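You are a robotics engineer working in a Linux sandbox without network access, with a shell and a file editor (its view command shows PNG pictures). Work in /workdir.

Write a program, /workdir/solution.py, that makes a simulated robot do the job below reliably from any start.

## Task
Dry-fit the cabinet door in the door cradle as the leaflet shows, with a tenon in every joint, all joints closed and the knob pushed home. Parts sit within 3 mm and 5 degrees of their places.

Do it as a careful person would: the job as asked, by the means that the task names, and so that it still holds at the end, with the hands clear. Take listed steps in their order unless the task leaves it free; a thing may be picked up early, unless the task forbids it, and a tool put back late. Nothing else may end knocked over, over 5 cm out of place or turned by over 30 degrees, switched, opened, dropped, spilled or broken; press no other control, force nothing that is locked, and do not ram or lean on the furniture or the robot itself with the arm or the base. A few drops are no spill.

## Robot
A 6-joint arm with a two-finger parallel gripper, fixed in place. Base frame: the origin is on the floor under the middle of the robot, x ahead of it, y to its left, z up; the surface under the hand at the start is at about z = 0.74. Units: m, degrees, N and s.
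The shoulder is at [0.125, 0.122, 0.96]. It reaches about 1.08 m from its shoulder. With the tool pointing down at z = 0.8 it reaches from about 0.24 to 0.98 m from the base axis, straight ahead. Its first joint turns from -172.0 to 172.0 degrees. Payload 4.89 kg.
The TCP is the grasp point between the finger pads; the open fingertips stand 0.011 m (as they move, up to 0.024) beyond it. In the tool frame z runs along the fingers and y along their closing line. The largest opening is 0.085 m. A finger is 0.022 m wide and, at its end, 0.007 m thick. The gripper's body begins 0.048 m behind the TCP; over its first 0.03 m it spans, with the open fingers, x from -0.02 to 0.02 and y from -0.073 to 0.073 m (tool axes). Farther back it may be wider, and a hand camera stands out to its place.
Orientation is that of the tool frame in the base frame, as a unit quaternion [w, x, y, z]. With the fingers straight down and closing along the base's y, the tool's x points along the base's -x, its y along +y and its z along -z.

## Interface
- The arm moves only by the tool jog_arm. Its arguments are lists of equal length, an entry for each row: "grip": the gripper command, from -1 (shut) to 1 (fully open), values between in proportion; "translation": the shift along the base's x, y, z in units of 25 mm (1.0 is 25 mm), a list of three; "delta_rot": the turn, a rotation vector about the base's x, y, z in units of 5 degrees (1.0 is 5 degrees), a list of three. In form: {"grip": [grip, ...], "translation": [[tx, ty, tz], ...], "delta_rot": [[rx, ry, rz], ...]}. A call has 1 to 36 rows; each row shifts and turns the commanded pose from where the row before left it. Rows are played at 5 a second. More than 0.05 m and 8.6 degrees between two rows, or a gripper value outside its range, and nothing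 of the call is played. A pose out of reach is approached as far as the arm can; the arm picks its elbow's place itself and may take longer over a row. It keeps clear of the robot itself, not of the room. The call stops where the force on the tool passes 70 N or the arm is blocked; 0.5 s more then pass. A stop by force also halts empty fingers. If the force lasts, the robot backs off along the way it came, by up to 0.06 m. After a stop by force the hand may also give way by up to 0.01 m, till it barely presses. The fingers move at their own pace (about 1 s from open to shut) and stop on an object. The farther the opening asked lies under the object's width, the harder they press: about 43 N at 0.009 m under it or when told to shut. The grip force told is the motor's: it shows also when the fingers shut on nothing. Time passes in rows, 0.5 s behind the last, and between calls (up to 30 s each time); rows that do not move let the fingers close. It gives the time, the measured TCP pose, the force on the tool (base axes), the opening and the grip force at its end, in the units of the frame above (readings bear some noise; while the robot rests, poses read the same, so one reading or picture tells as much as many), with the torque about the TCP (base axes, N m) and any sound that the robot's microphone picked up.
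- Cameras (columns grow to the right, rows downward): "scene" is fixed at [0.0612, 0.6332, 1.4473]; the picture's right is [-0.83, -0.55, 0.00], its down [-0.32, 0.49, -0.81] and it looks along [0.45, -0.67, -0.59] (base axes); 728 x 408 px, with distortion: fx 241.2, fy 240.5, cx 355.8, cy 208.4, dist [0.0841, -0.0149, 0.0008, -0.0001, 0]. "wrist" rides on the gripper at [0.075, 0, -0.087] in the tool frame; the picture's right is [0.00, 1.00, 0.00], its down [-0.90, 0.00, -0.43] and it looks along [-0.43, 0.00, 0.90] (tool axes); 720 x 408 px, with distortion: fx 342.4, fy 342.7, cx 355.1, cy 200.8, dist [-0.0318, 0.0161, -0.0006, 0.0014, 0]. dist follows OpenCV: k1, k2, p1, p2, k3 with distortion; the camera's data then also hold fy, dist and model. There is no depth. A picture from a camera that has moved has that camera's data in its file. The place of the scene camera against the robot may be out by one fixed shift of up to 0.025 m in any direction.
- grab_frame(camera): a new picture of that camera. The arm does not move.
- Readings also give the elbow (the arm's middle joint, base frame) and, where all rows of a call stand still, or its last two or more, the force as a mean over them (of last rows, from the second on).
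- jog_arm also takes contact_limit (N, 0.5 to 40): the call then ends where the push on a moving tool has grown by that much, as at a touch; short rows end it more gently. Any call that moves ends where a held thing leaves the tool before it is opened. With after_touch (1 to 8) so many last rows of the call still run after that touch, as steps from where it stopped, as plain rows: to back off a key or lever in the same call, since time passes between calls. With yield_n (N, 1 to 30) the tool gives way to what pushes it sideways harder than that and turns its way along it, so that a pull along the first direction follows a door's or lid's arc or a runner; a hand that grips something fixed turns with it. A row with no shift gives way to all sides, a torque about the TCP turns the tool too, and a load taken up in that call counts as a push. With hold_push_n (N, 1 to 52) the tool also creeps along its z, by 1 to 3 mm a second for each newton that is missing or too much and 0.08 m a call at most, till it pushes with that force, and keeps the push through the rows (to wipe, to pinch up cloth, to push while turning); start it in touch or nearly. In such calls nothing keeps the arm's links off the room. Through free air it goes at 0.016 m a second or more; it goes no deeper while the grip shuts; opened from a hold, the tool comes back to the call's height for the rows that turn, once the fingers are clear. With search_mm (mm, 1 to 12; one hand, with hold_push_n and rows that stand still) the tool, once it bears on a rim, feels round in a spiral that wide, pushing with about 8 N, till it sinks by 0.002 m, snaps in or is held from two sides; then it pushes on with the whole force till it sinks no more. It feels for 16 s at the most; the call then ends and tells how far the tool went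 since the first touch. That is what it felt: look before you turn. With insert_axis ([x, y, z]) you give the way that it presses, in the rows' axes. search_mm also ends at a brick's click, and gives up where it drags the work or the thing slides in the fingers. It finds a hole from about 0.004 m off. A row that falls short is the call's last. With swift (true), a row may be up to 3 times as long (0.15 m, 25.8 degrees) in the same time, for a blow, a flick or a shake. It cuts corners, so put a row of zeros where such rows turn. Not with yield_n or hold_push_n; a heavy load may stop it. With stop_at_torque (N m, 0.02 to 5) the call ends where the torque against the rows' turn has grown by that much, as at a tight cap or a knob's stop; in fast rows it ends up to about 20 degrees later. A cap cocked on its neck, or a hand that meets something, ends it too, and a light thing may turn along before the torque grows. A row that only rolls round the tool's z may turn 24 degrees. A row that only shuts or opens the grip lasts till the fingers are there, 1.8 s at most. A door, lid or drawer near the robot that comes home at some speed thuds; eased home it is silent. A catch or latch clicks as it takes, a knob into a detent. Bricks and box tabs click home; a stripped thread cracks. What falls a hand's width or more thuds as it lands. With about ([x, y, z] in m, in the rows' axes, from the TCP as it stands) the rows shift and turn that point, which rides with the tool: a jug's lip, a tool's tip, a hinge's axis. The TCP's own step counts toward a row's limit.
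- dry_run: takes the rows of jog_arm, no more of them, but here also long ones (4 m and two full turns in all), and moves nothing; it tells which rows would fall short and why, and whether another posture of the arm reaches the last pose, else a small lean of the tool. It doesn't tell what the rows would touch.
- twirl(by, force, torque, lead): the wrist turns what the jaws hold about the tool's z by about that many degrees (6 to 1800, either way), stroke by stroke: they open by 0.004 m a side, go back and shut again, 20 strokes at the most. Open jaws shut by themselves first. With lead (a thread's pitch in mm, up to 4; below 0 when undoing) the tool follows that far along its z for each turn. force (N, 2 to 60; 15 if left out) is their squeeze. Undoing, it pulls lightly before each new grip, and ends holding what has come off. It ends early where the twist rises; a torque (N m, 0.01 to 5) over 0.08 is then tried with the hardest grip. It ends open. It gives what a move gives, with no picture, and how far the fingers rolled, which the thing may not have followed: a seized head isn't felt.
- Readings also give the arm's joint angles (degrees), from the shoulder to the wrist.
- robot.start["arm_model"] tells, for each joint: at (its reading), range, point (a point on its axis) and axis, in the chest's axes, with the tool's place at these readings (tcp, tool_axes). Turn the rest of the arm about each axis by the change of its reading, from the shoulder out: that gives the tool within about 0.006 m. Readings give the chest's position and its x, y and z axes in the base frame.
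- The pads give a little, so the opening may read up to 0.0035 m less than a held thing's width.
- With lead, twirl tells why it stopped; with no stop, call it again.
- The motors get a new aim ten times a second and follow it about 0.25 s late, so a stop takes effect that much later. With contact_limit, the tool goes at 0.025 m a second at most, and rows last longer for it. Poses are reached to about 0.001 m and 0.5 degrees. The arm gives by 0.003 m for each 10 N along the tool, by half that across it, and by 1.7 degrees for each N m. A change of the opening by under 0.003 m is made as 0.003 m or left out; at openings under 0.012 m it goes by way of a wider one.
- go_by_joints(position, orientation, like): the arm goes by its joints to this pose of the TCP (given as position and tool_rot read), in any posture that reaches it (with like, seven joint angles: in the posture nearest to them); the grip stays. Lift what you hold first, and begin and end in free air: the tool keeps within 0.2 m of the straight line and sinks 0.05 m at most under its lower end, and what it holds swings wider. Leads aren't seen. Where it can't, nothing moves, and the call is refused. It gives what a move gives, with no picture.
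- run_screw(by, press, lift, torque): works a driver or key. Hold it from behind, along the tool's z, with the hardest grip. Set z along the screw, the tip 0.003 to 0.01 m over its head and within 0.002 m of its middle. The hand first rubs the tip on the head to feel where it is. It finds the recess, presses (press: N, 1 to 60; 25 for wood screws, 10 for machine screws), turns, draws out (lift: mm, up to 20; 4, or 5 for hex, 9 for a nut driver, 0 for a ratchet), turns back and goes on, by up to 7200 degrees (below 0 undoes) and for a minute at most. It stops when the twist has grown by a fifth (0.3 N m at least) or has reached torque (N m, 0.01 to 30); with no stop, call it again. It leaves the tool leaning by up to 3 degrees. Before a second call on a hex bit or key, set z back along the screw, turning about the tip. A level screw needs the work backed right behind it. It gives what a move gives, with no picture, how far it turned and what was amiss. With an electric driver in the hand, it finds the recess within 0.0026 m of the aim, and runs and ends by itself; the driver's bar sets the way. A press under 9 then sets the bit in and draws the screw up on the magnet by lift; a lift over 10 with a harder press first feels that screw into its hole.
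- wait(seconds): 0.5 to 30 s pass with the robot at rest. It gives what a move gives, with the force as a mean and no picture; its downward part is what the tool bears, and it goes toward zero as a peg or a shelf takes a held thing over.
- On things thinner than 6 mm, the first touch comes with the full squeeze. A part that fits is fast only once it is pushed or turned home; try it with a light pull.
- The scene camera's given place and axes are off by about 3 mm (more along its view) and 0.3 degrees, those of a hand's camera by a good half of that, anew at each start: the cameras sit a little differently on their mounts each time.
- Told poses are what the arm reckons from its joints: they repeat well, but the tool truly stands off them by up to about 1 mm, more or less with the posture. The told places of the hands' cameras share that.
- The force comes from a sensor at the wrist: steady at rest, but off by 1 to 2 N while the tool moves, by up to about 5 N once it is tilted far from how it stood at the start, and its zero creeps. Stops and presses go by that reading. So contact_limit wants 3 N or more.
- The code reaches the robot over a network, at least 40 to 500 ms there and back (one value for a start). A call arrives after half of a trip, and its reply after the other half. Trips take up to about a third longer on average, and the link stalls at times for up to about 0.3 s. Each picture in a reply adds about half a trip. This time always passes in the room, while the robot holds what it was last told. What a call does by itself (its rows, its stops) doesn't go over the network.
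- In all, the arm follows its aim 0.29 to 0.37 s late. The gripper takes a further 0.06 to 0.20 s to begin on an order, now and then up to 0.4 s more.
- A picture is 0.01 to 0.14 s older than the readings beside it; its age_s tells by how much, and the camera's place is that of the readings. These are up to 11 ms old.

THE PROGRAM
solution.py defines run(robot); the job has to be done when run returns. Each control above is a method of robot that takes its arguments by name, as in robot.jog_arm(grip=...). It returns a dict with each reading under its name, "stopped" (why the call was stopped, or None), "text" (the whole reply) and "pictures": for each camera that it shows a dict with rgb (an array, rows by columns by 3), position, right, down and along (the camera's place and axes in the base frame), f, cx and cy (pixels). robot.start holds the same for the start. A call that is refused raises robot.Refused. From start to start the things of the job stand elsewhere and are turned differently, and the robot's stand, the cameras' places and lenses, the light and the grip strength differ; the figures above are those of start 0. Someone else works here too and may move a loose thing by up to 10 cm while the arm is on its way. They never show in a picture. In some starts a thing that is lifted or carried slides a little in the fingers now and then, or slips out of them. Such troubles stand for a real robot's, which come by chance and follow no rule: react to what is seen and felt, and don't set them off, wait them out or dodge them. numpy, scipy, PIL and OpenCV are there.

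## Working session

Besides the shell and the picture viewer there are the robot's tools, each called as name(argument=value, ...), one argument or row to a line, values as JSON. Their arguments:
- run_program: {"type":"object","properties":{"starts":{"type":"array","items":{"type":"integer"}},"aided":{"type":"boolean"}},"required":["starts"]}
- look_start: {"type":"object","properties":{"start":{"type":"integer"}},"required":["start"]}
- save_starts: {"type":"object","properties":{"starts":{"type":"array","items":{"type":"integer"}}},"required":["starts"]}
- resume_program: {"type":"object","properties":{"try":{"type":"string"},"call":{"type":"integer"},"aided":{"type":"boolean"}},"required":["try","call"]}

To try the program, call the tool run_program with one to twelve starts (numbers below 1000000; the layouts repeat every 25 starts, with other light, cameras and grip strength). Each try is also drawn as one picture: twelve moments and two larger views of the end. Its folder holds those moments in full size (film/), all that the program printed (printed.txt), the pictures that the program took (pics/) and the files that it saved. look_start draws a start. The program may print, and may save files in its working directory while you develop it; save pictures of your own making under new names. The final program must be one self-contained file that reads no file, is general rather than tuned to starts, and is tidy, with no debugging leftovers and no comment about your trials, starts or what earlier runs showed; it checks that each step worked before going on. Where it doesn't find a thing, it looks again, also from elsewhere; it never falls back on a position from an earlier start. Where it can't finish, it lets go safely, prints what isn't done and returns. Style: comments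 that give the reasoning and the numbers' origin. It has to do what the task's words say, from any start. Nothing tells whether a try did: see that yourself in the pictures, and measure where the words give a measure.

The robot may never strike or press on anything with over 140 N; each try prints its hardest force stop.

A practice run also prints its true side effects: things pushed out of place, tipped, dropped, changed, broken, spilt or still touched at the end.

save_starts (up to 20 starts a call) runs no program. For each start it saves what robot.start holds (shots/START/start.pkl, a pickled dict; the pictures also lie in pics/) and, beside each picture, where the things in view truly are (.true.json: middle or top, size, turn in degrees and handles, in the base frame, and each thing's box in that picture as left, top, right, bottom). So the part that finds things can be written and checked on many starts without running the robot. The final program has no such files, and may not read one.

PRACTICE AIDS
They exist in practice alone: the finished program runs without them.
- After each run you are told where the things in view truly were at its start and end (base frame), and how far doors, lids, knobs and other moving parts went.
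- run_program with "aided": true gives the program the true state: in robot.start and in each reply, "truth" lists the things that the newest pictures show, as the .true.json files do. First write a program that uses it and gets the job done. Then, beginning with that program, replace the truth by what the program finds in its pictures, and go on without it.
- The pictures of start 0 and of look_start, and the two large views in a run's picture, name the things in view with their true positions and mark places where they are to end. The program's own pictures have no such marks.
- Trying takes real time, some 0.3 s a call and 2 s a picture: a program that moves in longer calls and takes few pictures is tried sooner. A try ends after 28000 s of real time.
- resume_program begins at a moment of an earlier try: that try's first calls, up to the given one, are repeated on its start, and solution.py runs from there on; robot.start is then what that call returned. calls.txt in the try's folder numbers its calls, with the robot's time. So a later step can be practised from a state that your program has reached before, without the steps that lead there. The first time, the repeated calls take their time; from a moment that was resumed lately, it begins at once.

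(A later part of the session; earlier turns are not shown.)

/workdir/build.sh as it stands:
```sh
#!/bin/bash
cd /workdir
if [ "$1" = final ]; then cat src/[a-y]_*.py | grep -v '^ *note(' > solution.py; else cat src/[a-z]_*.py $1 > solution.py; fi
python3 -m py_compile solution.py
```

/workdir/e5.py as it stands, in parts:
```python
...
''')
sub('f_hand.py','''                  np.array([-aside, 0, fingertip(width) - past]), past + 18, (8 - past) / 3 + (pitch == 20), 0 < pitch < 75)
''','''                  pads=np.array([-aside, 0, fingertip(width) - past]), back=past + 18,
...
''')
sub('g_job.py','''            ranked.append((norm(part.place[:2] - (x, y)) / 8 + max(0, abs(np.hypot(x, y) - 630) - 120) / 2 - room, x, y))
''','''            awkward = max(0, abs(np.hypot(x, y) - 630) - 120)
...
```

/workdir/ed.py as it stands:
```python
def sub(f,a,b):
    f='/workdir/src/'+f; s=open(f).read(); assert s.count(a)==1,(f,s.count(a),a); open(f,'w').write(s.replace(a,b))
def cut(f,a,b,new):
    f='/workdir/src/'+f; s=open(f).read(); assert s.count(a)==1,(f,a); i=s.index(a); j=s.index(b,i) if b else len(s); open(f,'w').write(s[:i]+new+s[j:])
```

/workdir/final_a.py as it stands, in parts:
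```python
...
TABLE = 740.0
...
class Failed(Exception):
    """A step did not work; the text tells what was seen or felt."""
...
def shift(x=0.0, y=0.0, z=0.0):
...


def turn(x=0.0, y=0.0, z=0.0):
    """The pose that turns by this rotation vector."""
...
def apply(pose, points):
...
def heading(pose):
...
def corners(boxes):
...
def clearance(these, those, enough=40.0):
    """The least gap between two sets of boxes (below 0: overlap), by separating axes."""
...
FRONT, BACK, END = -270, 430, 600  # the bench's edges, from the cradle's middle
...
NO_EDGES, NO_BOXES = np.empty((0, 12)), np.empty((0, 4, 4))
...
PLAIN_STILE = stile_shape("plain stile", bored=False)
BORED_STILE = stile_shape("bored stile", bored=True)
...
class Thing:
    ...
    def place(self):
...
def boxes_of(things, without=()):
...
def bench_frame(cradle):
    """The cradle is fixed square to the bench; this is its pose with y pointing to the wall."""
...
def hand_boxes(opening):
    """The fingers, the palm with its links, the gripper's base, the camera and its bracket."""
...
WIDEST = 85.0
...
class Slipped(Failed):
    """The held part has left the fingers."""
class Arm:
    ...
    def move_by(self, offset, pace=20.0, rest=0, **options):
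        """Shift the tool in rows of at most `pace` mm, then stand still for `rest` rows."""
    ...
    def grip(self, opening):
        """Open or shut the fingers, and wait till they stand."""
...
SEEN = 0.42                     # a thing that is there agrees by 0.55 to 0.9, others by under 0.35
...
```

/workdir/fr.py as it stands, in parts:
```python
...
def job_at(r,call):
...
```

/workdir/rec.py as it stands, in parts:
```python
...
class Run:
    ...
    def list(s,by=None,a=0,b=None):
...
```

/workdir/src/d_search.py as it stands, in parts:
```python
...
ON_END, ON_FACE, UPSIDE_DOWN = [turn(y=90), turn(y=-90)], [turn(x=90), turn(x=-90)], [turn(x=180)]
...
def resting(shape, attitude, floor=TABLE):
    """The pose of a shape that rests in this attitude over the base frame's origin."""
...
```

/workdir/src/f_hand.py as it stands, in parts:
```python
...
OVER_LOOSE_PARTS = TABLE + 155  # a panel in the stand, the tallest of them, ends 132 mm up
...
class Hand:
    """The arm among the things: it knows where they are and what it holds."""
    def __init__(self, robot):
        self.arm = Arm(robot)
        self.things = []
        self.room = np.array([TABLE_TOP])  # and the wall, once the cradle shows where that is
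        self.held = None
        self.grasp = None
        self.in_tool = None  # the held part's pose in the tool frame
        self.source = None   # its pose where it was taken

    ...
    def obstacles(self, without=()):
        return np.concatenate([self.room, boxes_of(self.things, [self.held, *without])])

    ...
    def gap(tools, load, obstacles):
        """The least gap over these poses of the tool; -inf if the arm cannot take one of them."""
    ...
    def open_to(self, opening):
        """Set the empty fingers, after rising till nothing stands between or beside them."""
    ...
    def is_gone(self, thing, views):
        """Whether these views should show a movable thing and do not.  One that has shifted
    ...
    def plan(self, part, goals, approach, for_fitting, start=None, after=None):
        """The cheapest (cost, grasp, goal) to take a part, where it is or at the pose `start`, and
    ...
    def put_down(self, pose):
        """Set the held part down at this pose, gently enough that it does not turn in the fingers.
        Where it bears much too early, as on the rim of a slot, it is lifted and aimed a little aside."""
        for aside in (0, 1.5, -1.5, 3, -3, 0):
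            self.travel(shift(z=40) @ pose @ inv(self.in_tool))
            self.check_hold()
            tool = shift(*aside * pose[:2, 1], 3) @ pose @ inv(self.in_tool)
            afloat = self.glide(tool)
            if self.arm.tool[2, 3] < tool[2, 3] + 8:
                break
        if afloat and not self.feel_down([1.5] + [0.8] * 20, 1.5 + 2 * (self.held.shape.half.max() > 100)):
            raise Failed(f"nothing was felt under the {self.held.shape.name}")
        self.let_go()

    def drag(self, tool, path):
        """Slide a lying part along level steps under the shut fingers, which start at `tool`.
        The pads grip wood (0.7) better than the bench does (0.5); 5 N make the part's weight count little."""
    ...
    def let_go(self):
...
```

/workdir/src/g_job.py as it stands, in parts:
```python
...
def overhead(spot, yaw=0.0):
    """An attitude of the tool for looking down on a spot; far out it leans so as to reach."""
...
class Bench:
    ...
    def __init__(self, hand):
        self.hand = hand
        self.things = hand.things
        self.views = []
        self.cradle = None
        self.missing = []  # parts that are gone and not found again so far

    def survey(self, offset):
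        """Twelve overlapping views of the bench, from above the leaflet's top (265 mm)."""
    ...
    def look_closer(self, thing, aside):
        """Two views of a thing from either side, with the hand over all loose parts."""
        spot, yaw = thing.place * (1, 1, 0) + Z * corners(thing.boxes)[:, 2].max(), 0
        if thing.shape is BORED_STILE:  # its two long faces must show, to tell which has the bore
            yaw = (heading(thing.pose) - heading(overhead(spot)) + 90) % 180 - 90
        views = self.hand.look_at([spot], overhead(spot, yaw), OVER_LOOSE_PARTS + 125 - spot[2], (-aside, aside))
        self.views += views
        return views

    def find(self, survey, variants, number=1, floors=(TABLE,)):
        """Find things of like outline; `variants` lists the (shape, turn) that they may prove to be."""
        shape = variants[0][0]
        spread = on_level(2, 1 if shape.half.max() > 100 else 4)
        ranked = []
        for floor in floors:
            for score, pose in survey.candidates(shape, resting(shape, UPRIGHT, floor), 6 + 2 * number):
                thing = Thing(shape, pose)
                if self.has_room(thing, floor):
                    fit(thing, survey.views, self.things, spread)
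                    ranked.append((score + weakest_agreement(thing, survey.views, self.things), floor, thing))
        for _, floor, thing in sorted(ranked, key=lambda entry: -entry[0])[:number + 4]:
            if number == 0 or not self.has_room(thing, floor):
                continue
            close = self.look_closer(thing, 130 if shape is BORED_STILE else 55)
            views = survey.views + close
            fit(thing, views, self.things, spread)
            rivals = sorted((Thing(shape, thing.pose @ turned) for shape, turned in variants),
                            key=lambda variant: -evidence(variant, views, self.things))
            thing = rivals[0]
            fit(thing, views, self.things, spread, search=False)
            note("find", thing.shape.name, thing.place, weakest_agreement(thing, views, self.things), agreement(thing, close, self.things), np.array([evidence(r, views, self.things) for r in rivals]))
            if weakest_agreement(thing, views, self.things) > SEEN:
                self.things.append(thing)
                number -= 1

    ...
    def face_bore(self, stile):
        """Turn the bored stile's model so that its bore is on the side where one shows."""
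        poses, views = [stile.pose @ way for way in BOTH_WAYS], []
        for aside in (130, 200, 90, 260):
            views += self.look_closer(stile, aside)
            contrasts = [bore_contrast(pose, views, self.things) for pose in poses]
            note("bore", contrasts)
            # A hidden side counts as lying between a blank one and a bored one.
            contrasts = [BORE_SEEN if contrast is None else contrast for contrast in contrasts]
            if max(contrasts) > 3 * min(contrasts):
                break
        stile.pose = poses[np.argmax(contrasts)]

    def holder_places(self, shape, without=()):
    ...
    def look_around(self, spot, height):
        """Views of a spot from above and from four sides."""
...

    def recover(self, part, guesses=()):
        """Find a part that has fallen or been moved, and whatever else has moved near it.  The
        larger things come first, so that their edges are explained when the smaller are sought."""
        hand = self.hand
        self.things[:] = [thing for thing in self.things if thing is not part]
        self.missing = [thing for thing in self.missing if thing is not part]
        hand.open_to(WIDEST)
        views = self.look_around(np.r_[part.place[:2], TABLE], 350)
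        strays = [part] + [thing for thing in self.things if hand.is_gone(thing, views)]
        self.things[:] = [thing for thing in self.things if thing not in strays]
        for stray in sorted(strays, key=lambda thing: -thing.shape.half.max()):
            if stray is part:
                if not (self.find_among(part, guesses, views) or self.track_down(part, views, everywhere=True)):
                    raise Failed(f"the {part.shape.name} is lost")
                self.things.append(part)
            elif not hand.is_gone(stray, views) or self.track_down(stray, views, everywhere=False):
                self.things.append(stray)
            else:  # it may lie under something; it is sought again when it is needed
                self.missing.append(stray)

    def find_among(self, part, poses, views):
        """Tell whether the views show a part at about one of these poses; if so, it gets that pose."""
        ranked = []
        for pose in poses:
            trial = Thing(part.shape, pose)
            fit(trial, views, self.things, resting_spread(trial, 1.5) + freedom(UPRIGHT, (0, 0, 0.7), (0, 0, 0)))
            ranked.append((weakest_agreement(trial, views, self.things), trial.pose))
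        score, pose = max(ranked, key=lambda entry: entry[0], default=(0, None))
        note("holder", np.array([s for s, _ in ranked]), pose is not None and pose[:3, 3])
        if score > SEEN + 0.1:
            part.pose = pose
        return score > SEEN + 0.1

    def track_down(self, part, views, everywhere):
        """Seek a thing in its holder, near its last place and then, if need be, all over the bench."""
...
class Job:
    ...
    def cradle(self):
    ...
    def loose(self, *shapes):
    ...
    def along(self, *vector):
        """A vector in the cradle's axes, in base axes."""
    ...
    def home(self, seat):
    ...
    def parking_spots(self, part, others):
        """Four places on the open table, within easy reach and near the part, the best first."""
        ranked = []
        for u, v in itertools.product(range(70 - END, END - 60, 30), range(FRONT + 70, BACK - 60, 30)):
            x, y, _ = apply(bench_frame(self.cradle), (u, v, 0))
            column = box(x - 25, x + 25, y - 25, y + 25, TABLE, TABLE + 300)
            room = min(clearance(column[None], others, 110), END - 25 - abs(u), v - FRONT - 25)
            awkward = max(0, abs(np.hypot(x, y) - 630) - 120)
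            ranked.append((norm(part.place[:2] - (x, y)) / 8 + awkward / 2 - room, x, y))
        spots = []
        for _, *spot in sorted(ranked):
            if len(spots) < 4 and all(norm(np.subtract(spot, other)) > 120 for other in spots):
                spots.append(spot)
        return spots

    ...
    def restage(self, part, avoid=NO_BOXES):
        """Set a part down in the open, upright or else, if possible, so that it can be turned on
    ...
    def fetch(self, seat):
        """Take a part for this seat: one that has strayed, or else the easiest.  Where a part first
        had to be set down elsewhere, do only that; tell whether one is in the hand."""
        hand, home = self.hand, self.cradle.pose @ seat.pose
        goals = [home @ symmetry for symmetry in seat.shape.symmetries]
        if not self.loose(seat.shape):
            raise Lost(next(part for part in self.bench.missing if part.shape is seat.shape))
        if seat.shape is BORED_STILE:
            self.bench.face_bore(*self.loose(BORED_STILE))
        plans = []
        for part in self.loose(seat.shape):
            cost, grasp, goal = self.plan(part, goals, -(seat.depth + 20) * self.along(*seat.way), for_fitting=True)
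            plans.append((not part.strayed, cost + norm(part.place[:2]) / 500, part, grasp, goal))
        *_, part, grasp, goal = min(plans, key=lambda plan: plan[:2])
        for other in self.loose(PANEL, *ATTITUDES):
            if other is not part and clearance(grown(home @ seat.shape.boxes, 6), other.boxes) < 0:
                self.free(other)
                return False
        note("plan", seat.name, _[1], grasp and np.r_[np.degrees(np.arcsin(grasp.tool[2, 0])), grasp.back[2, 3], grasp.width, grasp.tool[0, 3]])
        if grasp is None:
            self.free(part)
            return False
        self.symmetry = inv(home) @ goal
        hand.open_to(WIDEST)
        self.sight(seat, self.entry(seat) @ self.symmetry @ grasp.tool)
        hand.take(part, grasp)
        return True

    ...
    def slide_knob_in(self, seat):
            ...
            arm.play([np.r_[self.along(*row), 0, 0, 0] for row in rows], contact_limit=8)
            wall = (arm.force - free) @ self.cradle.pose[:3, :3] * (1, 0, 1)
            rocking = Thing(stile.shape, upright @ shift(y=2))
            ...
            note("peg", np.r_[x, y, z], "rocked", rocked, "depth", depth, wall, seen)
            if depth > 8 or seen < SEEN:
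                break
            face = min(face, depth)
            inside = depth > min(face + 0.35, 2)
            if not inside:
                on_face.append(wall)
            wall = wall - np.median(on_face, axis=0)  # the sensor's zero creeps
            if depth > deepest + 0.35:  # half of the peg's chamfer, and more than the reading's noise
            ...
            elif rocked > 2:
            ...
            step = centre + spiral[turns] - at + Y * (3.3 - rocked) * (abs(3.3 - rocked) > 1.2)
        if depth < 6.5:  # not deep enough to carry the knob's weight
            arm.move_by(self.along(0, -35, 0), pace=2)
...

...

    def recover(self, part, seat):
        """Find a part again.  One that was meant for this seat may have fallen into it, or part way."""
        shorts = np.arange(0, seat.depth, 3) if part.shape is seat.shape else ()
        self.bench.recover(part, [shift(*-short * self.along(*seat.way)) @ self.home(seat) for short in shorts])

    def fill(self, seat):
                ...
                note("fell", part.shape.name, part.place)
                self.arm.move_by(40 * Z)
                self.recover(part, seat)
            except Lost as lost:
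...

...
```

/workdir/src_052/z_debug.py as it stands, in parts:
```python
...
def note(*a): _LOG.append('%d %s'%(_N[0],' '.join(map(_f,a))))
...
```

```bash
cd /workdir; cp -r src src_059; cat > e6.py <<'E'
from ed import *
sub('f_hand.py','''        self.held = None
        self.grasp = None
''','''        self.doubtful = NO_BOXES           # where things that are being sought may still be
        self.held = None
        self.grasp = None
''')
sub('f_hand.py','''np.concatenate([self.room, boxes_of(self.things, [self.held, *without])])''','''np.concatenate([self.room, self.doubtful, boxes_of(self.things, [self.held, *without])])''')
sub('f_hand.py','''            raise Failed(f"nothing was felt under the {self.held.shape.name}")
        self.let_go()
''','''            raise Failed(f"nothing was felt under the {self.held.shape.name}")
        # However it has slid or turned in the fingers, it settles where its foot has come down.
        part, foot = self.let_go(), apply(inv(pose), np.r_[pose[:2, 3], TABLE])
        part.pose = shift(*(apply(part.pose, foot) - pose[:3, 3])[:2]) @ pose
''')
sub('g_job.py','''        self.missing = []  # parts that are gone and not found again so far
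''','''        self.missing = []        # parts that are gone and not found again so far
        self.bore_known = False  # whether the bored stile's model is known to be the right way round
''')
sub('g_job.py','''        spot, yaw = thing.place * (1, 1, 0) + Z * corners(thing.boxes)[:, 2].max(), 0
        if thing.shape is BORED_STILE:  # its two long faces must show, to tell which has the bore
            yaw = (heading(thing.pose) - heading(overhead(spot)) + 90) % 180 - 90
''','''        spot, yaw = np.r_[thing.place[:2], min(corners(thing.boxes)[:, 2].max(), OVER_LOOSE_PARTS)], 0
        if thing.shape is BORED_STILE:  # its two long faces must show, to tell which has the bore
            yaw = (heading(thing.pose @ turn(z=90)) - heading(overhead(spot))) % 180 - 90
''')
sub('g_job.py','''        stile.pose = poses[np.argmax(contrasts)]
''','''        stile.pose, self.bore_known = poses[np.argmax(contrasts)], True
''')
sub('g_job.py','''        if seat.shape is BORED_STILE:
            self.bench.face_bore''','''        if seat.shape is BORED_STILE and not self.bench.bore_known:
            self.bench.face_bore''')
cut('g_job.py','''    def recover(self, part, guesses=()):''','''    def find_among''','''    def recover(self, part, guesses=(), fallen=False):
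        """Find a part that has fallen or been moved, and whatever else has moved near it.  The
        larger things come first, so that their edges are explained when the smaller are sought."""
        hand = self.hand
        self.things[:] = [thing for thing in self.things if thing is not part]
        self.missing = [thing for thing in self.missing if thing is not part]
        hand.doubtful = NO_BOXES if fallen else part.boxes
        hand.open_to(WIDEST)
        # The fingers, 110 mm under the camera, must pass over the part even if it is up on end.
        views = self.look_around(np.r_[part.place[:2], TABLE], max(350, 140 + 2 * part.shape.half.max()))
        others = [thing for thing in self.things if hand.is_gone(thing, views)]
        self.things[:] = [thing for thing in self.things if thing not in others]
        hand.doubtful = np.concatenate([hand.doubtful, boxes_of(others)])
        for stray in sorted([part, *others], key=lambda thing: -thing.shape.half.max()):
            self.bore_known &= stray.shape is not BORED_STILE
            if stray is part:
                if not (self.find_among(part, guesses, views) or self.track_down(part, views, everywhere=True)):
                    raise Failed(f"the {part.shape.name} is lost")
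                self.things.append(part)
            elif not hand.is_gone(stray, views) or self.track_down(stray, views, everywhere=False):
                self.things.append(stray)
            else:  # it may lie under something; it is sought again when it is needed
                self.missing.append(stray)
        hand.doubtful = NO_BOXES

''')
sub('g_job.py','''    def recover(self, part, seat):''','''    def recover(self, part, seat, fallen=False):''')
sub('g_job.py','''        self.bench.recover(part, [shift(*-short * self.along(*seat.way)) @ self.home(seat) for short in shorts])''','''        guesses = [shift(*-short * self.along(*seat.way)) @ self.home(seat) for short in shorts]
        self.bench.recover(part, guesses, fallen)''')
sub('g_job.py','''                self.arm.move_by(40 * Z)
                self.recover(part, seat)''','''                self.arm.move_by(40 * Z)
                self.recover(part, seat, fallen=True)''')
sub('g_job.py','''        ranked = []
        for u, v in itertools.product(range(70 - END''','''        ranked = []
        margin = 150 if part.shape.half[0] > 100 else 25  # a stile on end could topple off the bench
        for u, v in itertools.product(range(70 - END''')
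sub('g_job.py','''END - 25 - abs(u), v - FRONT - 25)''','''END - margin - abs(u), v - FRONT - margin)''')
E
python3 e6.py; ./build.sh final; python3 lint.py
cat > t13.py <<'E'
from off import *
from fr import job_at
import sys
for name in sys.argv[1:]:
    r=Run(name)
    for want in (PLAIN_STILE,BORED_STILE):
        S=[s for s in r.R['snaps'] if sum(i is not None for i in s['seats'])==(0 if want is PLAIN_STILE else 12)]
        if not S: continue
        j=job_at(r,S[0]['call']); st=j.loose(want)[0]; st.strayed=True
        st.pose=shift(*st.place[:2])@turn(z=heading(st.pose))@resting(want,ON_FACE[0])
        j.hand.take=lambda p,g: setattr(j,'_g',g)
        j.hand.put_down=lambda g: setattr(st,'pose',g)
        t=time.time(); ok=j.restage(st); uv=apply(inv(bench_frame(j.cradle)),st.place)
        seat=[s for s in j.seats if s.shape is want][0]; home=j.cradle.pose@seat.pose
        pl=j.plan(st,[home@y for y in want.symmetries],40*Z,True)
        print(name,want.name,ok,st.place,'uv',uv[:2],'edge',round(uv[1]-FRONT),'up',st.pose[2,:3],'next %.1f'%pl[0],'t%.0f'%(time.time()-t))
E
python3 t13.py 054_start84 054_start85 054_start86 054_start100 054_start101 055_start102 055_start104 055_start106 052_start82 052_start83
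```

```text
undefined set()
054_start84 plain stile True [ 629.58 -250.12  890.  ] uv [250. -80.] edge 190 up [1. 0. 0.] next 4.9 t1
054_start84 bored stile True [599.95  49.81 890.  ] uv [ -49.6  -109.92] edge 160 up [1. 0. 0.] next 6.9 t1
054_start85 plain stile True [ 649.56 -110.01  890.  ] uv [  10. -110.] edge 160 up [-1.  0.  0.] next 5.0 t1
054_start85 bored stile True [ 649.71 -109.96  890.  ] uv [  10.18 -110.23] edge 160 up [-1.  0.  0.] next 6.7 t1
054_start86 plain stile True [699.68 -69.8  890.  ] uv [  70. -110.] edge 160 up [1. 0. 0.] next 5.2 t0
054_start86 bored stile True [ 699.57 -190.02  890.  ] uv [ 190.01 -109.65] edge 160 up [-1.  0.  0.] next 6.4 t1
054_start100 plain stile True [600.32 -79.42 890.  ] uv [ -20. -110.] edge 160 up [-1.  0.  0.] next 5.0 t0
054_start100 bored stile True [600.36 -79.68 890.  ] uv [ -19.75 -109.94] edge 160 up [1. 0. 0.] next 6.6 t1
054_start101 plain stile False [ 737.94 -229.28  750.  ] uv [29.48 78.07] edge 348 up [0. 1. 0.] next inf t2
054_start101 bored stile True [549.6  240.01 890.  ] uv [-440.25 -110.06] edge 160 up [-1.  0.  0.] next 8.4 t1
055_start102 plain stile True [749.96 -59.53 890.  ] uv [  10. -110.] edge 160 up [-1.  0.  0.] next 5.7 t1
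055_start102 bored stile True [749.85 150.6  890.  ] uv [-200.05 -109.92] edge 160 up [1. 0. 0.] next inf t0
055_start104 plain stile True [650.33 -89.62 890.  ] uv [  40. -110.] edge 160 up [1. 0. 0.] next 5.2 t1
055_start104 bored stile True [ 680.59 -269.41  890.  ] uv [219.95 -79.78] edge 190 up [1. 0. 0.] next 6.5 t1
055_start106 plain stile True [650.17  20.64 890.  ] uv [ -20. -110.] edge 160 up [-1.  0.  0.] next 5.2 t1
055_start106 bored stile True [650.96 -10.15 890.  ] uv [  10.29 -110.47] edge 160 up [1. 0. 0.] next 6.4 t1
052_start82 plain stile True [549.47 -49.35 890.  ] uv [ -50. -110.] edge 160 up [1. 0. 0.] next 6.6 t1
052_start82 bored stile True [ 550.13 -199.59  890.  ] uv [  99.82 -110.16] edge 160 up [1. 0. 0.] next 6.5 t1
052_start83 plain stile True [699.2    0.54 890.  ] uv [ -50. -110.] edge 160 up [-1.  0.  0.] next 5.0 t1
052_start83 bored stile True [ 699.34 -119.32  890.  ] uv [  70.06 -109.78] edge 160 up [-1.  0.  0.] next 6.5 t1
```

```bash
cd /workdir; cat > inj3.py <<'E'
_tr2=Hand.travel; _LEFT={PLAIN_STILE:1,BORED_STILE:2}; _R=[]
def _t2(self,goal):
    if not(self.held and _LEFT.get(self.held.shape) and _tb.extract_stack()[-2].name in('feel_into_joint','dip_into_cradle')): return _tr2(self,goal)
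    job=_JOB[-1]; shape=self.held.shape; _LEFT[shape]-=1
    if not _R: _R.append(np.random.default_rng(int(abs(job.cradle.place[1])*1000)))
    r=_R[0]; obs=self.obstacles()
    for k in range(3000):
        u,v,yaw,roll=r.uniform(-200,200),r.uniform(-200,-60),r.uniform(-35,35)+180*r.integers(2),r.choice([-38,38])
        pose=bench_frame(job.cradle)@shift(u,v,0)@turn(z=yaw)@shift(z=25)@resting(shape,turn(x=roll),0)
        tool=pose@inv(self.in_tool)
        if clearance(pose@shape.boxes,obs)>15 and self.gap([tool,shift(z=60)@tool],hand_boxes(60),obs)>8 and apply(inv(bench_frame(job.cradle)),corners(pose@shape.boxes))[:,1].min()>FRONT+30: break
    else: return _tr2(self,goal)
    _tr2(self,tool); arm=self.arm
    arm.grip(60); arm.move_by(60*Z); arm.grip(0); note('TEXT injected',pose[:3,3])
    raise Slipped('injected')
Hand.travel=_t2
E
./build.sh inj3.py
```

```text
(no output)
```

run_program(
  starts=[44,107,109,111,112],
  aided=true,
)

```text
start 44: the program ran to its end; ended at 1773 s after 1333 calls; force stops 0; side effects: none; picture: runs/060_start44/film.png
truly, at the start (base frame, m): plain door stile middle [0.753, -0.055, 0.762], turned -91.0 degrees; bored door stile middle [0.678, -0.115, 0.762], turned -101.0 degrees; door end rail middle [0.925, 0.323, 0.795], turned 66.0 degrees; beech tenon middle [0.751, -0.336, 0.772], turned -104.0 degrees; beech tenon middle [0.788, -0.412, 0.772], turned -104.0 degrees; twin-grooved rail middle [0.63, 0.22, 0.795], turned -84.0 degrees; beech tenon middle [0.735, -0.399, 0.772], turned -104.0 degrees; beech tenon middle [0.857, -0.364, 0.772], turned -104.0 degrees; door end rail middle [0.678, 0.065, 0.795], turned -180.0 degrees; beech tenon middle [0.804, -0.35, 0.772], turned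 -104.0 degrees; beech tenon middle [0.841, -0.426, 0.772], turned -104.0 degrees; walnut door panel middle [0.866, 0.188, 0.81], turned -91.0 degrees; walnut door panel middle [0.926, 0.187, 0.81], turned -91.0 degrees; walnut door knob middle [0.995, -0.411, 0.76], turned -1.0 degrees; rail stand middle [0.806, 0.189, 0.752], turned -91.0 degrees
truly, at the end (base frame, m): plain door stile middle [0.86, -0.1, 0.774], turned -90.0 degrees; bored door stile middle [0.86, -0.1, 0.93], turned -90.0 degrees; door end rail middle [0.861, -0.227, 0.852], turned 90.0 degrees; twin-grooved rail middle [0.86, -0.101, 0.852], turned -89.0 degrees; door end rail middle [0.86, 0.026, 0.852], turned -90.0 degrees; walnut door panel middle [0.86, -0.038, 0.851], turned -90.0 degrees; walnut door panel middle [0.861, -0.164, 0.851], turned -90.0 degrees; walnut door knob middle [0.844, -0.1, 0.938], turned -88.0 degrees
The door is fitted together and the knob is home.
cpu 87 MB 331 seats 14

start 107: the program ran to its end; ended at 2275 s after 1433 calls; force stops 0; side effects: none; picture: runs/060_start107/film.png
truly, at the start (base frame, m): plain door stile middle [0.539, -0.04, 0.762], turned -101.0 degrees; bored door stile middle [0.45, -0.214, 0.762], turned -97.0 degrees; door end rail middle [0.44, 0.17, 0.795], turned -128.0 degrees; beech tenon middle [0.59, -0.414, 0.772], turned -54.0 degrees; beech tenon middle [0.672, -0.433, 0.772], turned -54.0 degrees; twin-grooved rail middle [0.524, 0.363, 0.795], turned -92.0 degrees; beech tenon middle [0.628, -0.466, 0.772], turned -54.0 degrees; beech tenon middle [0.679, -0.349, 0.772], turned -54.0 degrees; door end rail middle [0.726, 0.104, 0.795], turned 137.0 degrees; beech tenon middle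 [0.635, -0.382, 0.772], turned -54.0 degrees; beech tenon middle [0.717, -0.401, 0.772], turned -54.0 degrees; walnut door panel middle [0.735, 0.246, 0.81], turned -94.0 degrees; walnut door panel middle [0.795, 0.242, 0.81], turned -94.0 degrees; walnut door knob middle [0.651, -0.071, 0.772], turned 33.0 degrees
truly, at the end (base frame, m): plain door stile middle [0.66, -0.1, 0.774], turned 90.0 degrees; bored door stile middle [0.661, -0.1, 0.93], turned -90.0 degrees; door end rail middle [0.661, 0.026, 0.852], turned -90.0 degrees; twin-grooved rail middle [0.66, -0.1, 0.852], turned -90.0 degrees; door end rail middle [0.66, -0.228, 0.852], turned 90.0 degrees; walnut door panel middle [0.66, -0.037, 0.851], turned -90.0 degrees; walnut door panel middle [0.66, -0.164, 0.851], turned -90.0 degrees; walnut door knob middle [0.644, -0.1, 0.937], turned -90.0 degrees
The door is fitted together and the knob is home.
cpu 112 MB 460 seats 14

start 109: the program ran to its end; ended at 1974 s after 1350 calls; force stops 0; side effects: none; picture: runs/060_start109/film.png
truly, at the start (base frame, m): plain door stile middle [0.559, -0.024, 0.762], turned 76.0 degrees; bored door stile middle [0.469, 0.054, 0.762], turned -88.0 degrees; door end rail middle [0.604, 0.178, 0.795], turned 135.0 degrees; beech tenon middle [0.711, -0.325, 0.772], turned -75.0 degrees; beech tenon middle [0.781, -0.373, 0.772], turned -75.0 degrees; twin-grooved rail middle [0.848, 0.241, 0.795], turned 14.0 degrees; beech tenon middle [0.728, -0.387, 0.772], turned -75.0 degrees; beech tenon middle [0.817, -0.297, 0.772], turned -75.0 degrees; door end rail middle [0.559, 0.399, 0.795], turned 108.0 degrees; beech tenon middle [0.764, -0.311, 0.772], turned -75.0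 degrees; beech tenon middle [0.834, -0.358, 0.772], turned -75.0 degrees; walnut door panel middle [0.71, 0.3, 0.81], turned -90.0 degrees; walnut door panel middle [0.77, 0.3, 0.81], turned -90.0 degrees; walnut door knob middle [0.821, -0.086, 0.76], turned -123.0 degrees; rail stand middle [0.65, 0.3, 0.752], turned -90.0 degrees
truly, at the end (base frame, m): plain door stile middle [0.71, 0.0, 0.774], turned -90.0 degrees; bored door stile middle [0.71, -0.001, 0.929], turned -90.0 degrees; door end rail middle [0.71, 0.127, 0.852], turned -90.0 degrees; twin-grooved rail middle [0.709, 0.0, 0.852], turned -90.0 degrees; door end rail middle [0.709, -0.127, 0.852], turned 91.0 degrees; walnut door panel middle [0.71, 0.063, 0.851], turned -90.0 degrees; walnut door panel middle [0.71, -0.063, 0.851], turned -90.0 degrees; walnut door knob middle [0.693, -0.001, 0.938], turned 125.0 degrees
The door is fitted together and the knob is home.
cpu 89 MB 326 seats 14

start 111: the program ran to its end; ended at 2006 s after 1407 calls; force stops 0; side effects: none; picture: runs/060_start111/film.png
truly, at the start (base frame, m): plain door stile middle [0.681, -0.075, 0.762], turned -101.0 degrees; bored door stile middle [0.604, -0.207, 0.762], turned -93.0 degrees; door end rail middle [0.84, 0.405, 0.795], turned 92.0 degrees; beech tenon middle [0.725, -0.268, 0.772], turned -90.0 degrees; beech tenon middle [0.78, -0.332, 0.772], turned -90.0 degrees; twin-grooved rail middle [0.917, 0.01, 0.795], turned 27.0 degrees; beech tenon middle [0.725, -0.332, 0.772], turned -90.0 degrees; beech tenon middle [0.835, -0.268, 0.772], turned -90.0 degrees; door end rail middle [0.959, 0.117, 0.795], turned -126.0 degrees; beech tenon middle [0.78, -0.268,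 0.772], turned -90.0 degrees; beech tenon middle [0.835, -0.332, 0.772], turned -90.0 degrees; walnut door panel middle [0.854, 0.26, 0.81], turned -96.0 degrees; walnut door panel middle [0.913, 0.253, 0.81], turned -96.0 degrees; walnut door knob middle [0.718, -0.424, 0.76], turned 121.0 degrees; tenon block middle [0.75, -0.3, 0.752], turned -90.0 degrees
truly, at the end (base frame, m): plain door stile middle [0.81, 0.001, 0.774], turned 90.0 degrees; bored door stile middle [0.81, 0.002, 0.929], turned -90.0 degrees; door end rail middle [0.811, -0.126, 0.852], turned 90.0 degrees; twin-grooved rail middle [0.81, 0.001, 0.852], turned 90.0 degrees; door end rail middle [0.81, 0.128, 0.852], turned -90.0 degrees; walnut door panel middle [0.81, 0.065, 0.851], turned -90.0 degrees; walnut door panel middle [0.81, -0.062, 0.851], turned -90.0 degrees; walnut door knob middle [0.794, 0.002, 0.938], turned 89.0 degrees
The door is fitted together and the knob is home.
cpu 92 MB 333 seats 14

start 112: the program ran to its end; ended at 3254 s after 1930 calls; force stops 0; side effects: none; picture: runs/060_start112/film.png
truly, at the start (base frame, m): plain door stile middle [0.668, -0.198, 0.762], turned -92.0 degrees; bored door stile middle [0.557, -0.247, 0.762], turned -92.0 degrees; door end rail middle [0.578, 0.127, 0.795], turned -98.0 degrees; beech tenon middle [0.691, -0.448, 0.772], turned -84.0 degrees; beech tenon middle [0.753, -0.505, 0.772], turned -84.0 degrees; twin-grooved rail middle [0.837, -0.043, 0.795], turned -110.0 degrees; beech tenon middle [0.698, -0.511, 0.772], turned -84.0 degrees; beech tenon middle [0.8, -0.436, 0.772], turned -84.0 degrees; door end rail middle [0.557, 0.017, 0.795], turned -148.0 degrees; beech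 tenon middle [0.746, -0.442, 0.772], turned -84.0 degrees; beech tenon middle [0.807, -0.499, 0.772], turned -84.0 degrees; walnut door panel middle [0.81, 0.085, 0.81], turned -94.0 degrees; walnut door panel middle [0.869, 0.081, 0.81], turned -94.0 degrees; walnut door knob middle [0.662, -0.581, 0.76], turned 87.0 degrees; rail stand middle [0.75, 0.089, 0.752], turned -94.0 degrees
truly, at the end (base frame, m): plain door stile middle [0.76, -0.2, 0.774], turned 90.0 degrees; bored door stile middle [0.761, -0.2, 0.929], turned -90.0 degrees; door end rail middle [0.761, -0.074, 0.852], turned -89.0 degrees; twin-grooved rail middle [0.76, -0.2, 0.852], turned -90.0 degrees; door end rail middle [0.761, -0.327, 0.852], turned 92.0 degrees; walnut door panel middle [0.761, -0.138, 0.851], turned -90.0 degrees; walnut door panel middle [0.76, -0.263, 0.851], turned -90.0 degrees; walnut door knob middle [0.744, -0.2, 0.937], turned -88.0 degrees
The door is fitted together and the knob is home.
cpu 162 MB 550 seats 14
```

```bash
cd /workdir; python3 logs.py 060
```

```text
44 |ps <fell@150> <found 761,-47,762 up 0.0 0.0 1.0 s0.90 @187>|ps hd1|flt hd-0|mlt hd0|llt hd1|fr hd-1|mr hd-1|lr hd-1|fp hd-0|lp hd0|fut hd0|mut hd1|lut hd-0|bs <fell@943> <found 738,-57,756 up 0.0 -1.0 0.1 s0.84 @981>|bs! <park c0 up 1 0 0> h|bs <fell@1098> <found 757,-66,762 up 0.0 0.0 1.0 s0.80 @1136>|bs hd-1|k h pppppppppinch45.1
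107 <park c0 up 0 0 1> h <found 519,-319,760 up 0.0 0.0 1.0 s0.81 @168>|ps <fell@220> <found 522,-135,750 up -0.0 -1.0 -0.0 s0.86 @256>|ps! <park c0 up 1 0 0> h|ps hd-0|flt hd-0|mlt hd0|llt hd1|fr hd-0|mr hd-0|lr hd-0|fp hd0|lp hd0|fut hd-0|mut hd1|lut hd0|bs <fell@1054> <found 425,-143,750 up -0.0 1.0 -0.0 s0.89 @1090>|bs! <park c0 up 1 0 0> h|bs <fell@1204> <found 504,40,763 up -0.0 0.0 1.0 s0.90 @1244>|bs hd-0|k h ppppppppinch45.9
109 |ps <fell@149> <found 542,-137,750 up -0.0 1.0 0.0 s0.69 @186>|ps! <park c0 up 1 0 0> h|ps hd1|flt hd-0|mlt hd0|llt hd1|fr hd-0|mr hd-0|lr hd-1|fp hd-1|lp hd-1|fut hd-0|mut hd0|lut hd0|bs <fell@981> <found 579,2,763 up 0.0 0.0 1.0 s0.83 @1019>|bs <fell@1081> <found 591,-154,750 up 0.0 1.0 0.0 s0.70 @1117>|bs! <park c0 up 1 0 0> h|bs hd-0|k h pppppinch45.1
111 |ps <fell@151> <found 701,67,757 up -0.0 1.0 0.1 s0.92 @189>|ps! <park c0 up -1 0 0> h|ps hd1|flt hd-0|mlt hd0|llt hd-0|fr hd-1|mr hd-0|lr hd-1|fp hd0|lp hd0|fut hd0|mut hd0|lut hd0|bs <fell@982> <found 704,-81,757 up 0.0 -1.0 0.1 s0.80 @1020>|bs! <park c0 up 1 0 0> h|bs <fell@1130> <found 601,-25,750 up 0.0 -1.0 -0.0 s0.84 @1167>|bs! <park c0 up -1 0 0> h|bs hd0|k h ppppppinch45.1
112 |ps <fell@151> <found 595,-144,750 up -0.0 1.0 0.0 s0.88 @188>|ps! <park c0 up 0 1 0> h|ps! <park c0 up 1 0 0> h|ps hd1|flt hd-0|mlt hd1|llt hd-1|fr hd-1|mr hd-0|lr hd-0|fp hd-0|lp hd0|fut hd-1|mut hd0|lut hd-1|bs <fell@1025> <found 623,-200,750 up 0.0 -1.0 0.0 s0.74 @1063>|bs! <park c0 up 1 0 0> h|bs <fell@1177> <found 616,-162,750 up 0.0 -1.0 0.0 s0.87 @1214>|bs! <park c0 up 1 0 0> SLIP@1252 <fell@1252> <found 657,-148,757 up -0.0 -1.0 -0.1 s0.81 @1290>|bs! <park c0 up -1 0 0> SLIP@1332 <fell@1332> <found 659,-149,750 up 0.0 1.0 -0.0 s0.80 @1372>|bs! <park c0 up -1 0 0> SLIP@1412 <fell@1412> <found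 666,11,770 up 0.1 1.0 -0.2 s0.70 @1446>|bs! <park c0 up 1 0 0> h|bs hd-1|k H(-12,12,-3) pppppppppppppppppppppppppppppppp|k <lost@1783> <found 693,-193,756 up -0.7 0.0 0.7 s0.79 @1822>|k h ppppppppinch45.6
```

```bash
cd /workdir; awk '$1>1640 && $1<1830' runs/060_start112/log.txt | cut -c1-150
```

```text
1647 grip 27.50 27.60 [0.24 -0.16 0.19]
1654 hold 0.35 0.44 [-11.76 1.60 11.61] [-0.18 -3.19 0.02]
1659 peg [-0.42 3.10 -0.36] rocked 0.10 depth 3.00 [-0.10 -0.00 0.06] 0.87
1662 peg [0.28 6.10 -0.17] rocked 2.31 depth 3.79 [-0.19 -0.00 0.25] 0.89
1665 peg [-0.62 6.00 -0.17] rocked 2.20 depth 3.81 [-0.16 -0.00 0.31] 0.90
1668 peg [0.88 5.70 -1.17] rocked 2.03 depth 3.67 [-0.07 -0.00 0.44] 0.88
1671 peg [1.18 6.50 -0.27] rocked 2.65 depth 3.86 [-0.20 -0.00 0.31] 0.89
1674 peg [0.58 7.21 0.72] rocked 3.14 depth 4.07 [0.14 -0.00 0.43] 0.89
1677 peg [0.48 7.01 0.72] rocked 2.95 depth 4.06 [0.17 -0.00 0.40] 0.89
1680 peg [-0.62 7.11 0.72] rocked 3.05 depth 4.06 [-0.06 -0.00 0.03] 0.90
1683 peg [-0.52 6.90 -0.38] rocked 3.00 depth 3.91 [-0.05 -0.00 0.23] 0.90
1686 peg [-0.72 6.40 -0.48] rocked 2.57 depth 3.83 [-0.11 -0.00 0.36] 0.91
1689 peg [-0.52 7.10 -1.08] rocked 3.24 depth 3.87 [-0.24 0.00 0.45] 0.89
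1692 peg [-0.62 7.00 -1.08] rocked 3.17 depth 3.84 [-0.21 -0.00 0.25] 0.88
1695 peg [-1.72 7.20 -1.48] rocked 3.32 depth 3.88 [-0.06 -0.00 0.05] 0.88
1698 peg [0.08 6.90 -1.48] rocked 3.09 depth 3.81 [0.05 0.00 0.02] 0.88
1701 peg [-0.02 6.80 -0.28] rocked 2.98 depth 3.83 [-0.06 -0.00 0.13] 0.91
1704 peg [-0.02 6.90 -0.28] rocked 3.08 depth 3.82 [-0.10 -0.00 0.23] 0.90
1707 peg [-1.22 7.10 -0.38] rocked 3.23 depth 3.88 [0.02 -0.00 0.15] 0.90
1710 peg [-1.12 7.11 0.62] rocked 3.16 depth 3.94 [-0.34 0.00 0.08] 0.91
1713 peg [-1.82 7.00 -1.38] rocked 3.14 depth 3.86 [-0.07 0.00 0.40] 0.88
1716 peg [-1.72 6.80 -1.48] rocked 2.97 depth 3.83 [-0.06 0.00 -0.02] 0.88
1719 peg [-0.82 6.50 -1.48] rocked 2.75 depth 3.75 [-0.21 -0.00 0.36] 0.89
1722 peg [-0.81 7.60 -2.48] rocked 3.72 depth 3.87 [-0.37 0.00 0.30] 0.88
1725 peg [0.38 7.20 -1.48] rocked 3.40 depth 3.80 [-0.22 -0.00 0.12] 0.88
1728 peg [0.58 7.50 -1.38] rocked 3.65 depth 3.85 [-0.24 -0.00 0.05] 0.88
1731 peg [0.98 7.00 -0.38] rocked 3.19 depth 3.81 [-0.08 -0.00 0.14] 0.90
1734 peg [1.18 6.91 0.62] rocked 3.02 depth 3.88 [-0.25 0.00 0.10] 0.90
1737 peg [-0.82 7.31 0.42] rocked 3.35 depth 3.95 [-0.16 0.00 0.32] 0.92
1740 peg [-0.42 7.61 0.42] rocked 3.62 depth 3.99 [-0.30 0.00 0.32] 0.91
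1743 peg [-1.32 7.31 1.52] rocked 2.79 depth 4.52 [-0.47 -0.00 1.05] 0.90
1746 peg [-1.32 7.01 1.62] rocked 2.33 depth 4.68 [-0.08 -0.00 1.01] 0.90
1749 peg [-1.22 6.72 2.42] rocked 0.64 depth 6.07 [0.03 0.00 0.08] 0.91
1752 peg [-1.52 10.11 2.31] rocked 0.68 depth 9.44 [-0.24 0.00 0.35] 0.90
1754 TEXT heard: thud
1755 plan knob 4.93 [-70.00 -26.00 27.60 14.53]
1772 bore at door None
1783 lost knob [743.09 -197.85 940.31]
1799 holder [0.11 0.11 0.13 0.12 0.14] [731.87 -202.45 939.50]
1799 holder [] False
1799 hunt 1.19
1799 guess [692.21 -192.64 756.53] [0.37 0.55 0.74]
1822 hunt 1.45
1822 make_out [112.73 22.20 13.19 -12.91 -2.64 2.16 18.59 37.72 32.48 17.00 18.28 11.95 0.16 18.27 17.82]
1822 found knob [692.62 -193.07 756.18] [-0.73 0.00 0.68] 0.79
1822 plan knob 7.37 [-60.00 -23.00 27.60 -15.99]
```

```bash
cd /workdir; python3 - <<'E'
import glob,re
for f in sorted(glob.glob('runs/05[2-5]*/log.txt')+glob.glob('runs/060*/log.txt')):
    seq=[];hold=''
    for l in list(open(f))+['0 end']:
        w=l.split()
        if len(w)>1 and w[1]=='peg':
            v=[float(x) for x in re.findall(r'-?\d+\.\d+',l)]; seq.append((v[3],v[4]))
        else:
            if seq:
                t=[d for r,d in seq if r>2]
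                print(f[5:17],hold,len(seq),'face %.1f'%min(t) if t else 'face -','last',' '.join('%.1f/%.1f'%(d,r) for r,d in seq[-4:])); seq=[]
            if len(w)>1 and w[1]=='hold': hold=' '.join(w[2:7])
E
```

```text
052_start79/ 0.67 0.70 [0.40 -0.02 -0.67] 10 face -0.9 last 0.5/3.6 3.8/0.3 7.1/0.0 10.1/0.4
052_start81/ 0.78 0.82 [0.19 0.10 -1.02] 9 face -0.5 last 0.5/3.5 3.2/0.5 5.7/0.5 8.1/0.5
052_start82/ 0.72 0.74 [-0.10 0.10 0.53] 49 face -0.7 last -0.4/3.4 -0.4/3.4 -0.4/3.4 -0.5/3.6
052_start82/ 0.72 0.73 [-0.02 0.51 0.27] 8 face -0.5 last 2.1/1.0 2.3/2.8 5.8/-0.3 9.3/-0.1
052_start83/ 0.68 0.73 [0.13 0.27 -1.03] 8 face 0.1 last 1.9/0.7 4.9/0.9 6.3/1.5 9.0/0.9
054_start100 0.75 0.76 [0.32 0.02 0.05] 7 face -0.1 last 0.8/1.9 4.6/-0.0 7.7/0.0 10.9/-0.1
054_start101 0.80 0.81 [-0.19 0.31 -0.14] 9 face -0.5 last 0.7/2.2 2.7/0.1 6.0/0.2 9.2/0.2
054_start84/ 0.81 0.82 [0.10 0.14 -0.54] 22 face -0.8 last 2.5/0.6 4.7/0.7 7.8/0.7 10.2/0.6
054_start85/ 0.79 0.79 [0.01 0.02 -0.30] 12 face -0.4 last 1.1/3.5 4.3/0.4 6.1/0.7 9.2/0.5
054_start86/ 0.70 0.76 [-0.41 0.29 0.46] 3 face - last 1.3/1.1 4.7/0.1 8.1/-0.1
055_start102 0.59 0.66 [0.14 0.16 0.19] 3 face - last 2.5/-0.1 4.7/0.8 8.8/0.0
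055_start104 0.81 0.81 [0.19 -0.31 -0.60] 13 face -0.3 last 1.3/3.2 4.5/0.3 7.0/0.2 10.5/0.2
055_start106 0.79 0.80 [0.26 0.80 -0.25] 6 face 0.0 last 0.7/3.8 4.7/0.2 7.9/0.2 11.2/-0.2
060_start107 0.77 0.78 [-0.07 0.24 -0.03] 7 face -0.1 last 2.6/0.1 3.3/2.6 5.7/0.1 9.0/-0.0
060_start109 0.68 0.70 [0.73 -0.32 0.25] 4 face - last 1.3/1.8 4.7/-0.0 8.0/-0.2 11.2/0.2
060_start111 0.73 0.76 [0.51 0.05 -0.44] 5 face 0.1 last 0.7/2.8 3.3/0.1 6.3/0.3 9.2/0.4
060_start112 0.35 0.44 [-11.76 1.60 11.61] 32 face 3.7 last 4.5/2.8 4.7/2.3 6.1/0.6 9.4/0.7
060_start112 0.73 0.74 [0.01 0.33 0.08] 7 face 0.2 last 3.3/1.0 3.8/2.6 7.0/-0.1 10.1/-0.2
060_start44/ 0.70 0.71 [0.27 0.28 0.06] 8 face -0.5 last -0.0/2.4 2.4/0.1 4.9/0.8 8.5/0.4
```

```bash
cd /workdir; cat > e7.py <<'E'
from ed import *
sub('g_job.py','''            if depth > 8 or seen < SEEN:
                break
            face = min(face, depth)
''','''            face = min(face, depth)
            sunk = depth - np.clip(face, 0, 3)  # the face is met late if the knob sits askew in the fingers
            if sunk > 8 or seen < SEEN:
                break
''')
sub('g_job.py','''        if depth < 6.5:''','''        if sunk < 6.5:''')
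E
python3 e7.py; ./build.sh final; python3 lint.py; cp solution.py final_b.py; diff final_a.py final_b.py
```

```text
undefined set()
1198a1199
>         self.doubtful = NO_BOXES           # where things that are being sought may still be
1207c1208
<         return np.concatenate([self.room, boxes_of(self.things, [self.held, *without])])
---
>         return np.concatenate([self.room, self.doubtful, boxes_of(self.things, [self.held, *without])])
1522c1523,1525
<         self.let_go()
---
>         # However it has slid or turned in the fingers, it settles where its foot has come down.
>         part, foot = self.let_go(), apply(inv(pose), np.r_[pose[:2, 3], TABLE])
>         part.pose = shift(*(apply(part.pose, foot) - pose[:3, 3])[:2]) @ pose
1589c1592,1593
<         self.missing = []  # parts that are gone and not found again so far
---
>         self.missing = []        # parts that are gone and not found again so far
>         self.bore_known = False  # whether the bored stile's model is known to be the right way round
1603c1607
<         spot, yaw = thing.place * (1, 1, 0) + Z * corners(thing.boxes)[:, 2].max(), 0
---
>         spot, yaw = np.r_[thing.place[:2], min(corners(thing.boxes)[:, 2].max(), OVER_LOOSE_PARTS)], 0
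1605c1609
<             yaw = (heading(thing.pose) - heading(overhead(spot)) + 90) % 180 - 90
---
>             yaw = (heading(thing.pose @ turn(z=90)) - heading(overhead(spot))) % 180 - 90
1688c1692
<         stile.pose = poses[np.argmax(contrasts)]
---
>         stile.pose, self.bore_known = poses[np.argmax(contrasts)], True
1740c1744
<     def recover(self, part, guesses=()):
---
>     def recover(self, part, guesses=(), fallen=False):
1745a1750
>         hand.doubtful = NO_BOXES if fallen else part.boxes
1747,1750c1752,1758
<         views = self.look_around(np.r_[part.place[:2], TABLE], 350)
<         strays = [part] + [thing for thing in self.things if hand.is_gone(thing, views)]
<         self.things[:] = [thing for thing in self.things if thing not in strays]
<         for stray in sorted(strays, key=lambda thing: -thing.shape.half.max()):
---
>         # The fingers, 110 mm under the camera, must pass over the part even if it is up on end.
>         views = self.look_around(np.r_[part.place[:2], TABLE], max(350, 140 + 2 * part.shape.half.max()))
>         others = [thing for thing in self.things if hand.is_gone(thing, views)]
>         self.things[:] = [thing for thing in self.things if thing not in others]
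>         hand.doubtful = np.concatenate([hand.doubtful, boxes_of(others)])
>         for stray in sorted([part, *others], key=lambda thing: -thing.shape.half.max()):
>             self.bore_known &= stray.shape is not BORED_STILE
1758a1767
>         hand.doubtful = NO_BOXES
1912a1922
>         margin = 150 if part.shape.half[0] > 100 else 25  # a stile on end could topple off the bench
1916c1926
<             room = min(clearance(column[None], others, 110), END - 25 - abs(u), v - FRONT - 25)
---
>             room = min(clearance(column[None], others, 110), END - margin - abs(u), v - FRONT - margin)
2167c2177
<         if seat.shape is BORED_STILE:
---
>         if seat.shape is BORED_STILE and not self.bench.bore_known:
2299,2300d2308
<             if depth > 8 or seen < SEEN:
<                 break
2301a2310,2312
>             sunk = depth - np.clip(face, 0, 3)  # the face is met late if the knob sits askew in the fingers
>             if sunk > 8 or seen < SEEN:
>                 break
2314c2325
<         if depth < 6.5:  # not deep enough to carry the knob's weight
---
>         if sunk < 6.5:  # not deep enough to carry the knob's weight
2370c2381
<     def recover(self, part, seat):
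---
>     def recover(self, part, seat, fallen=False):
2373c2384,2385
<         self.bench.recover(part, [shift(*-short * self.along(*seat.way)) @ self.home(seat) for short in shorts])
---
>         guesses = [shift(*-short * self.along(*seat.way)) @ self.home(seat) for short in shorts]
>         self.bench.recover(part, guesses, fallen)
2383c2395
<                 self.recover(part, seat)
---
>                 self.recover(part, seat, fallen=True)
```

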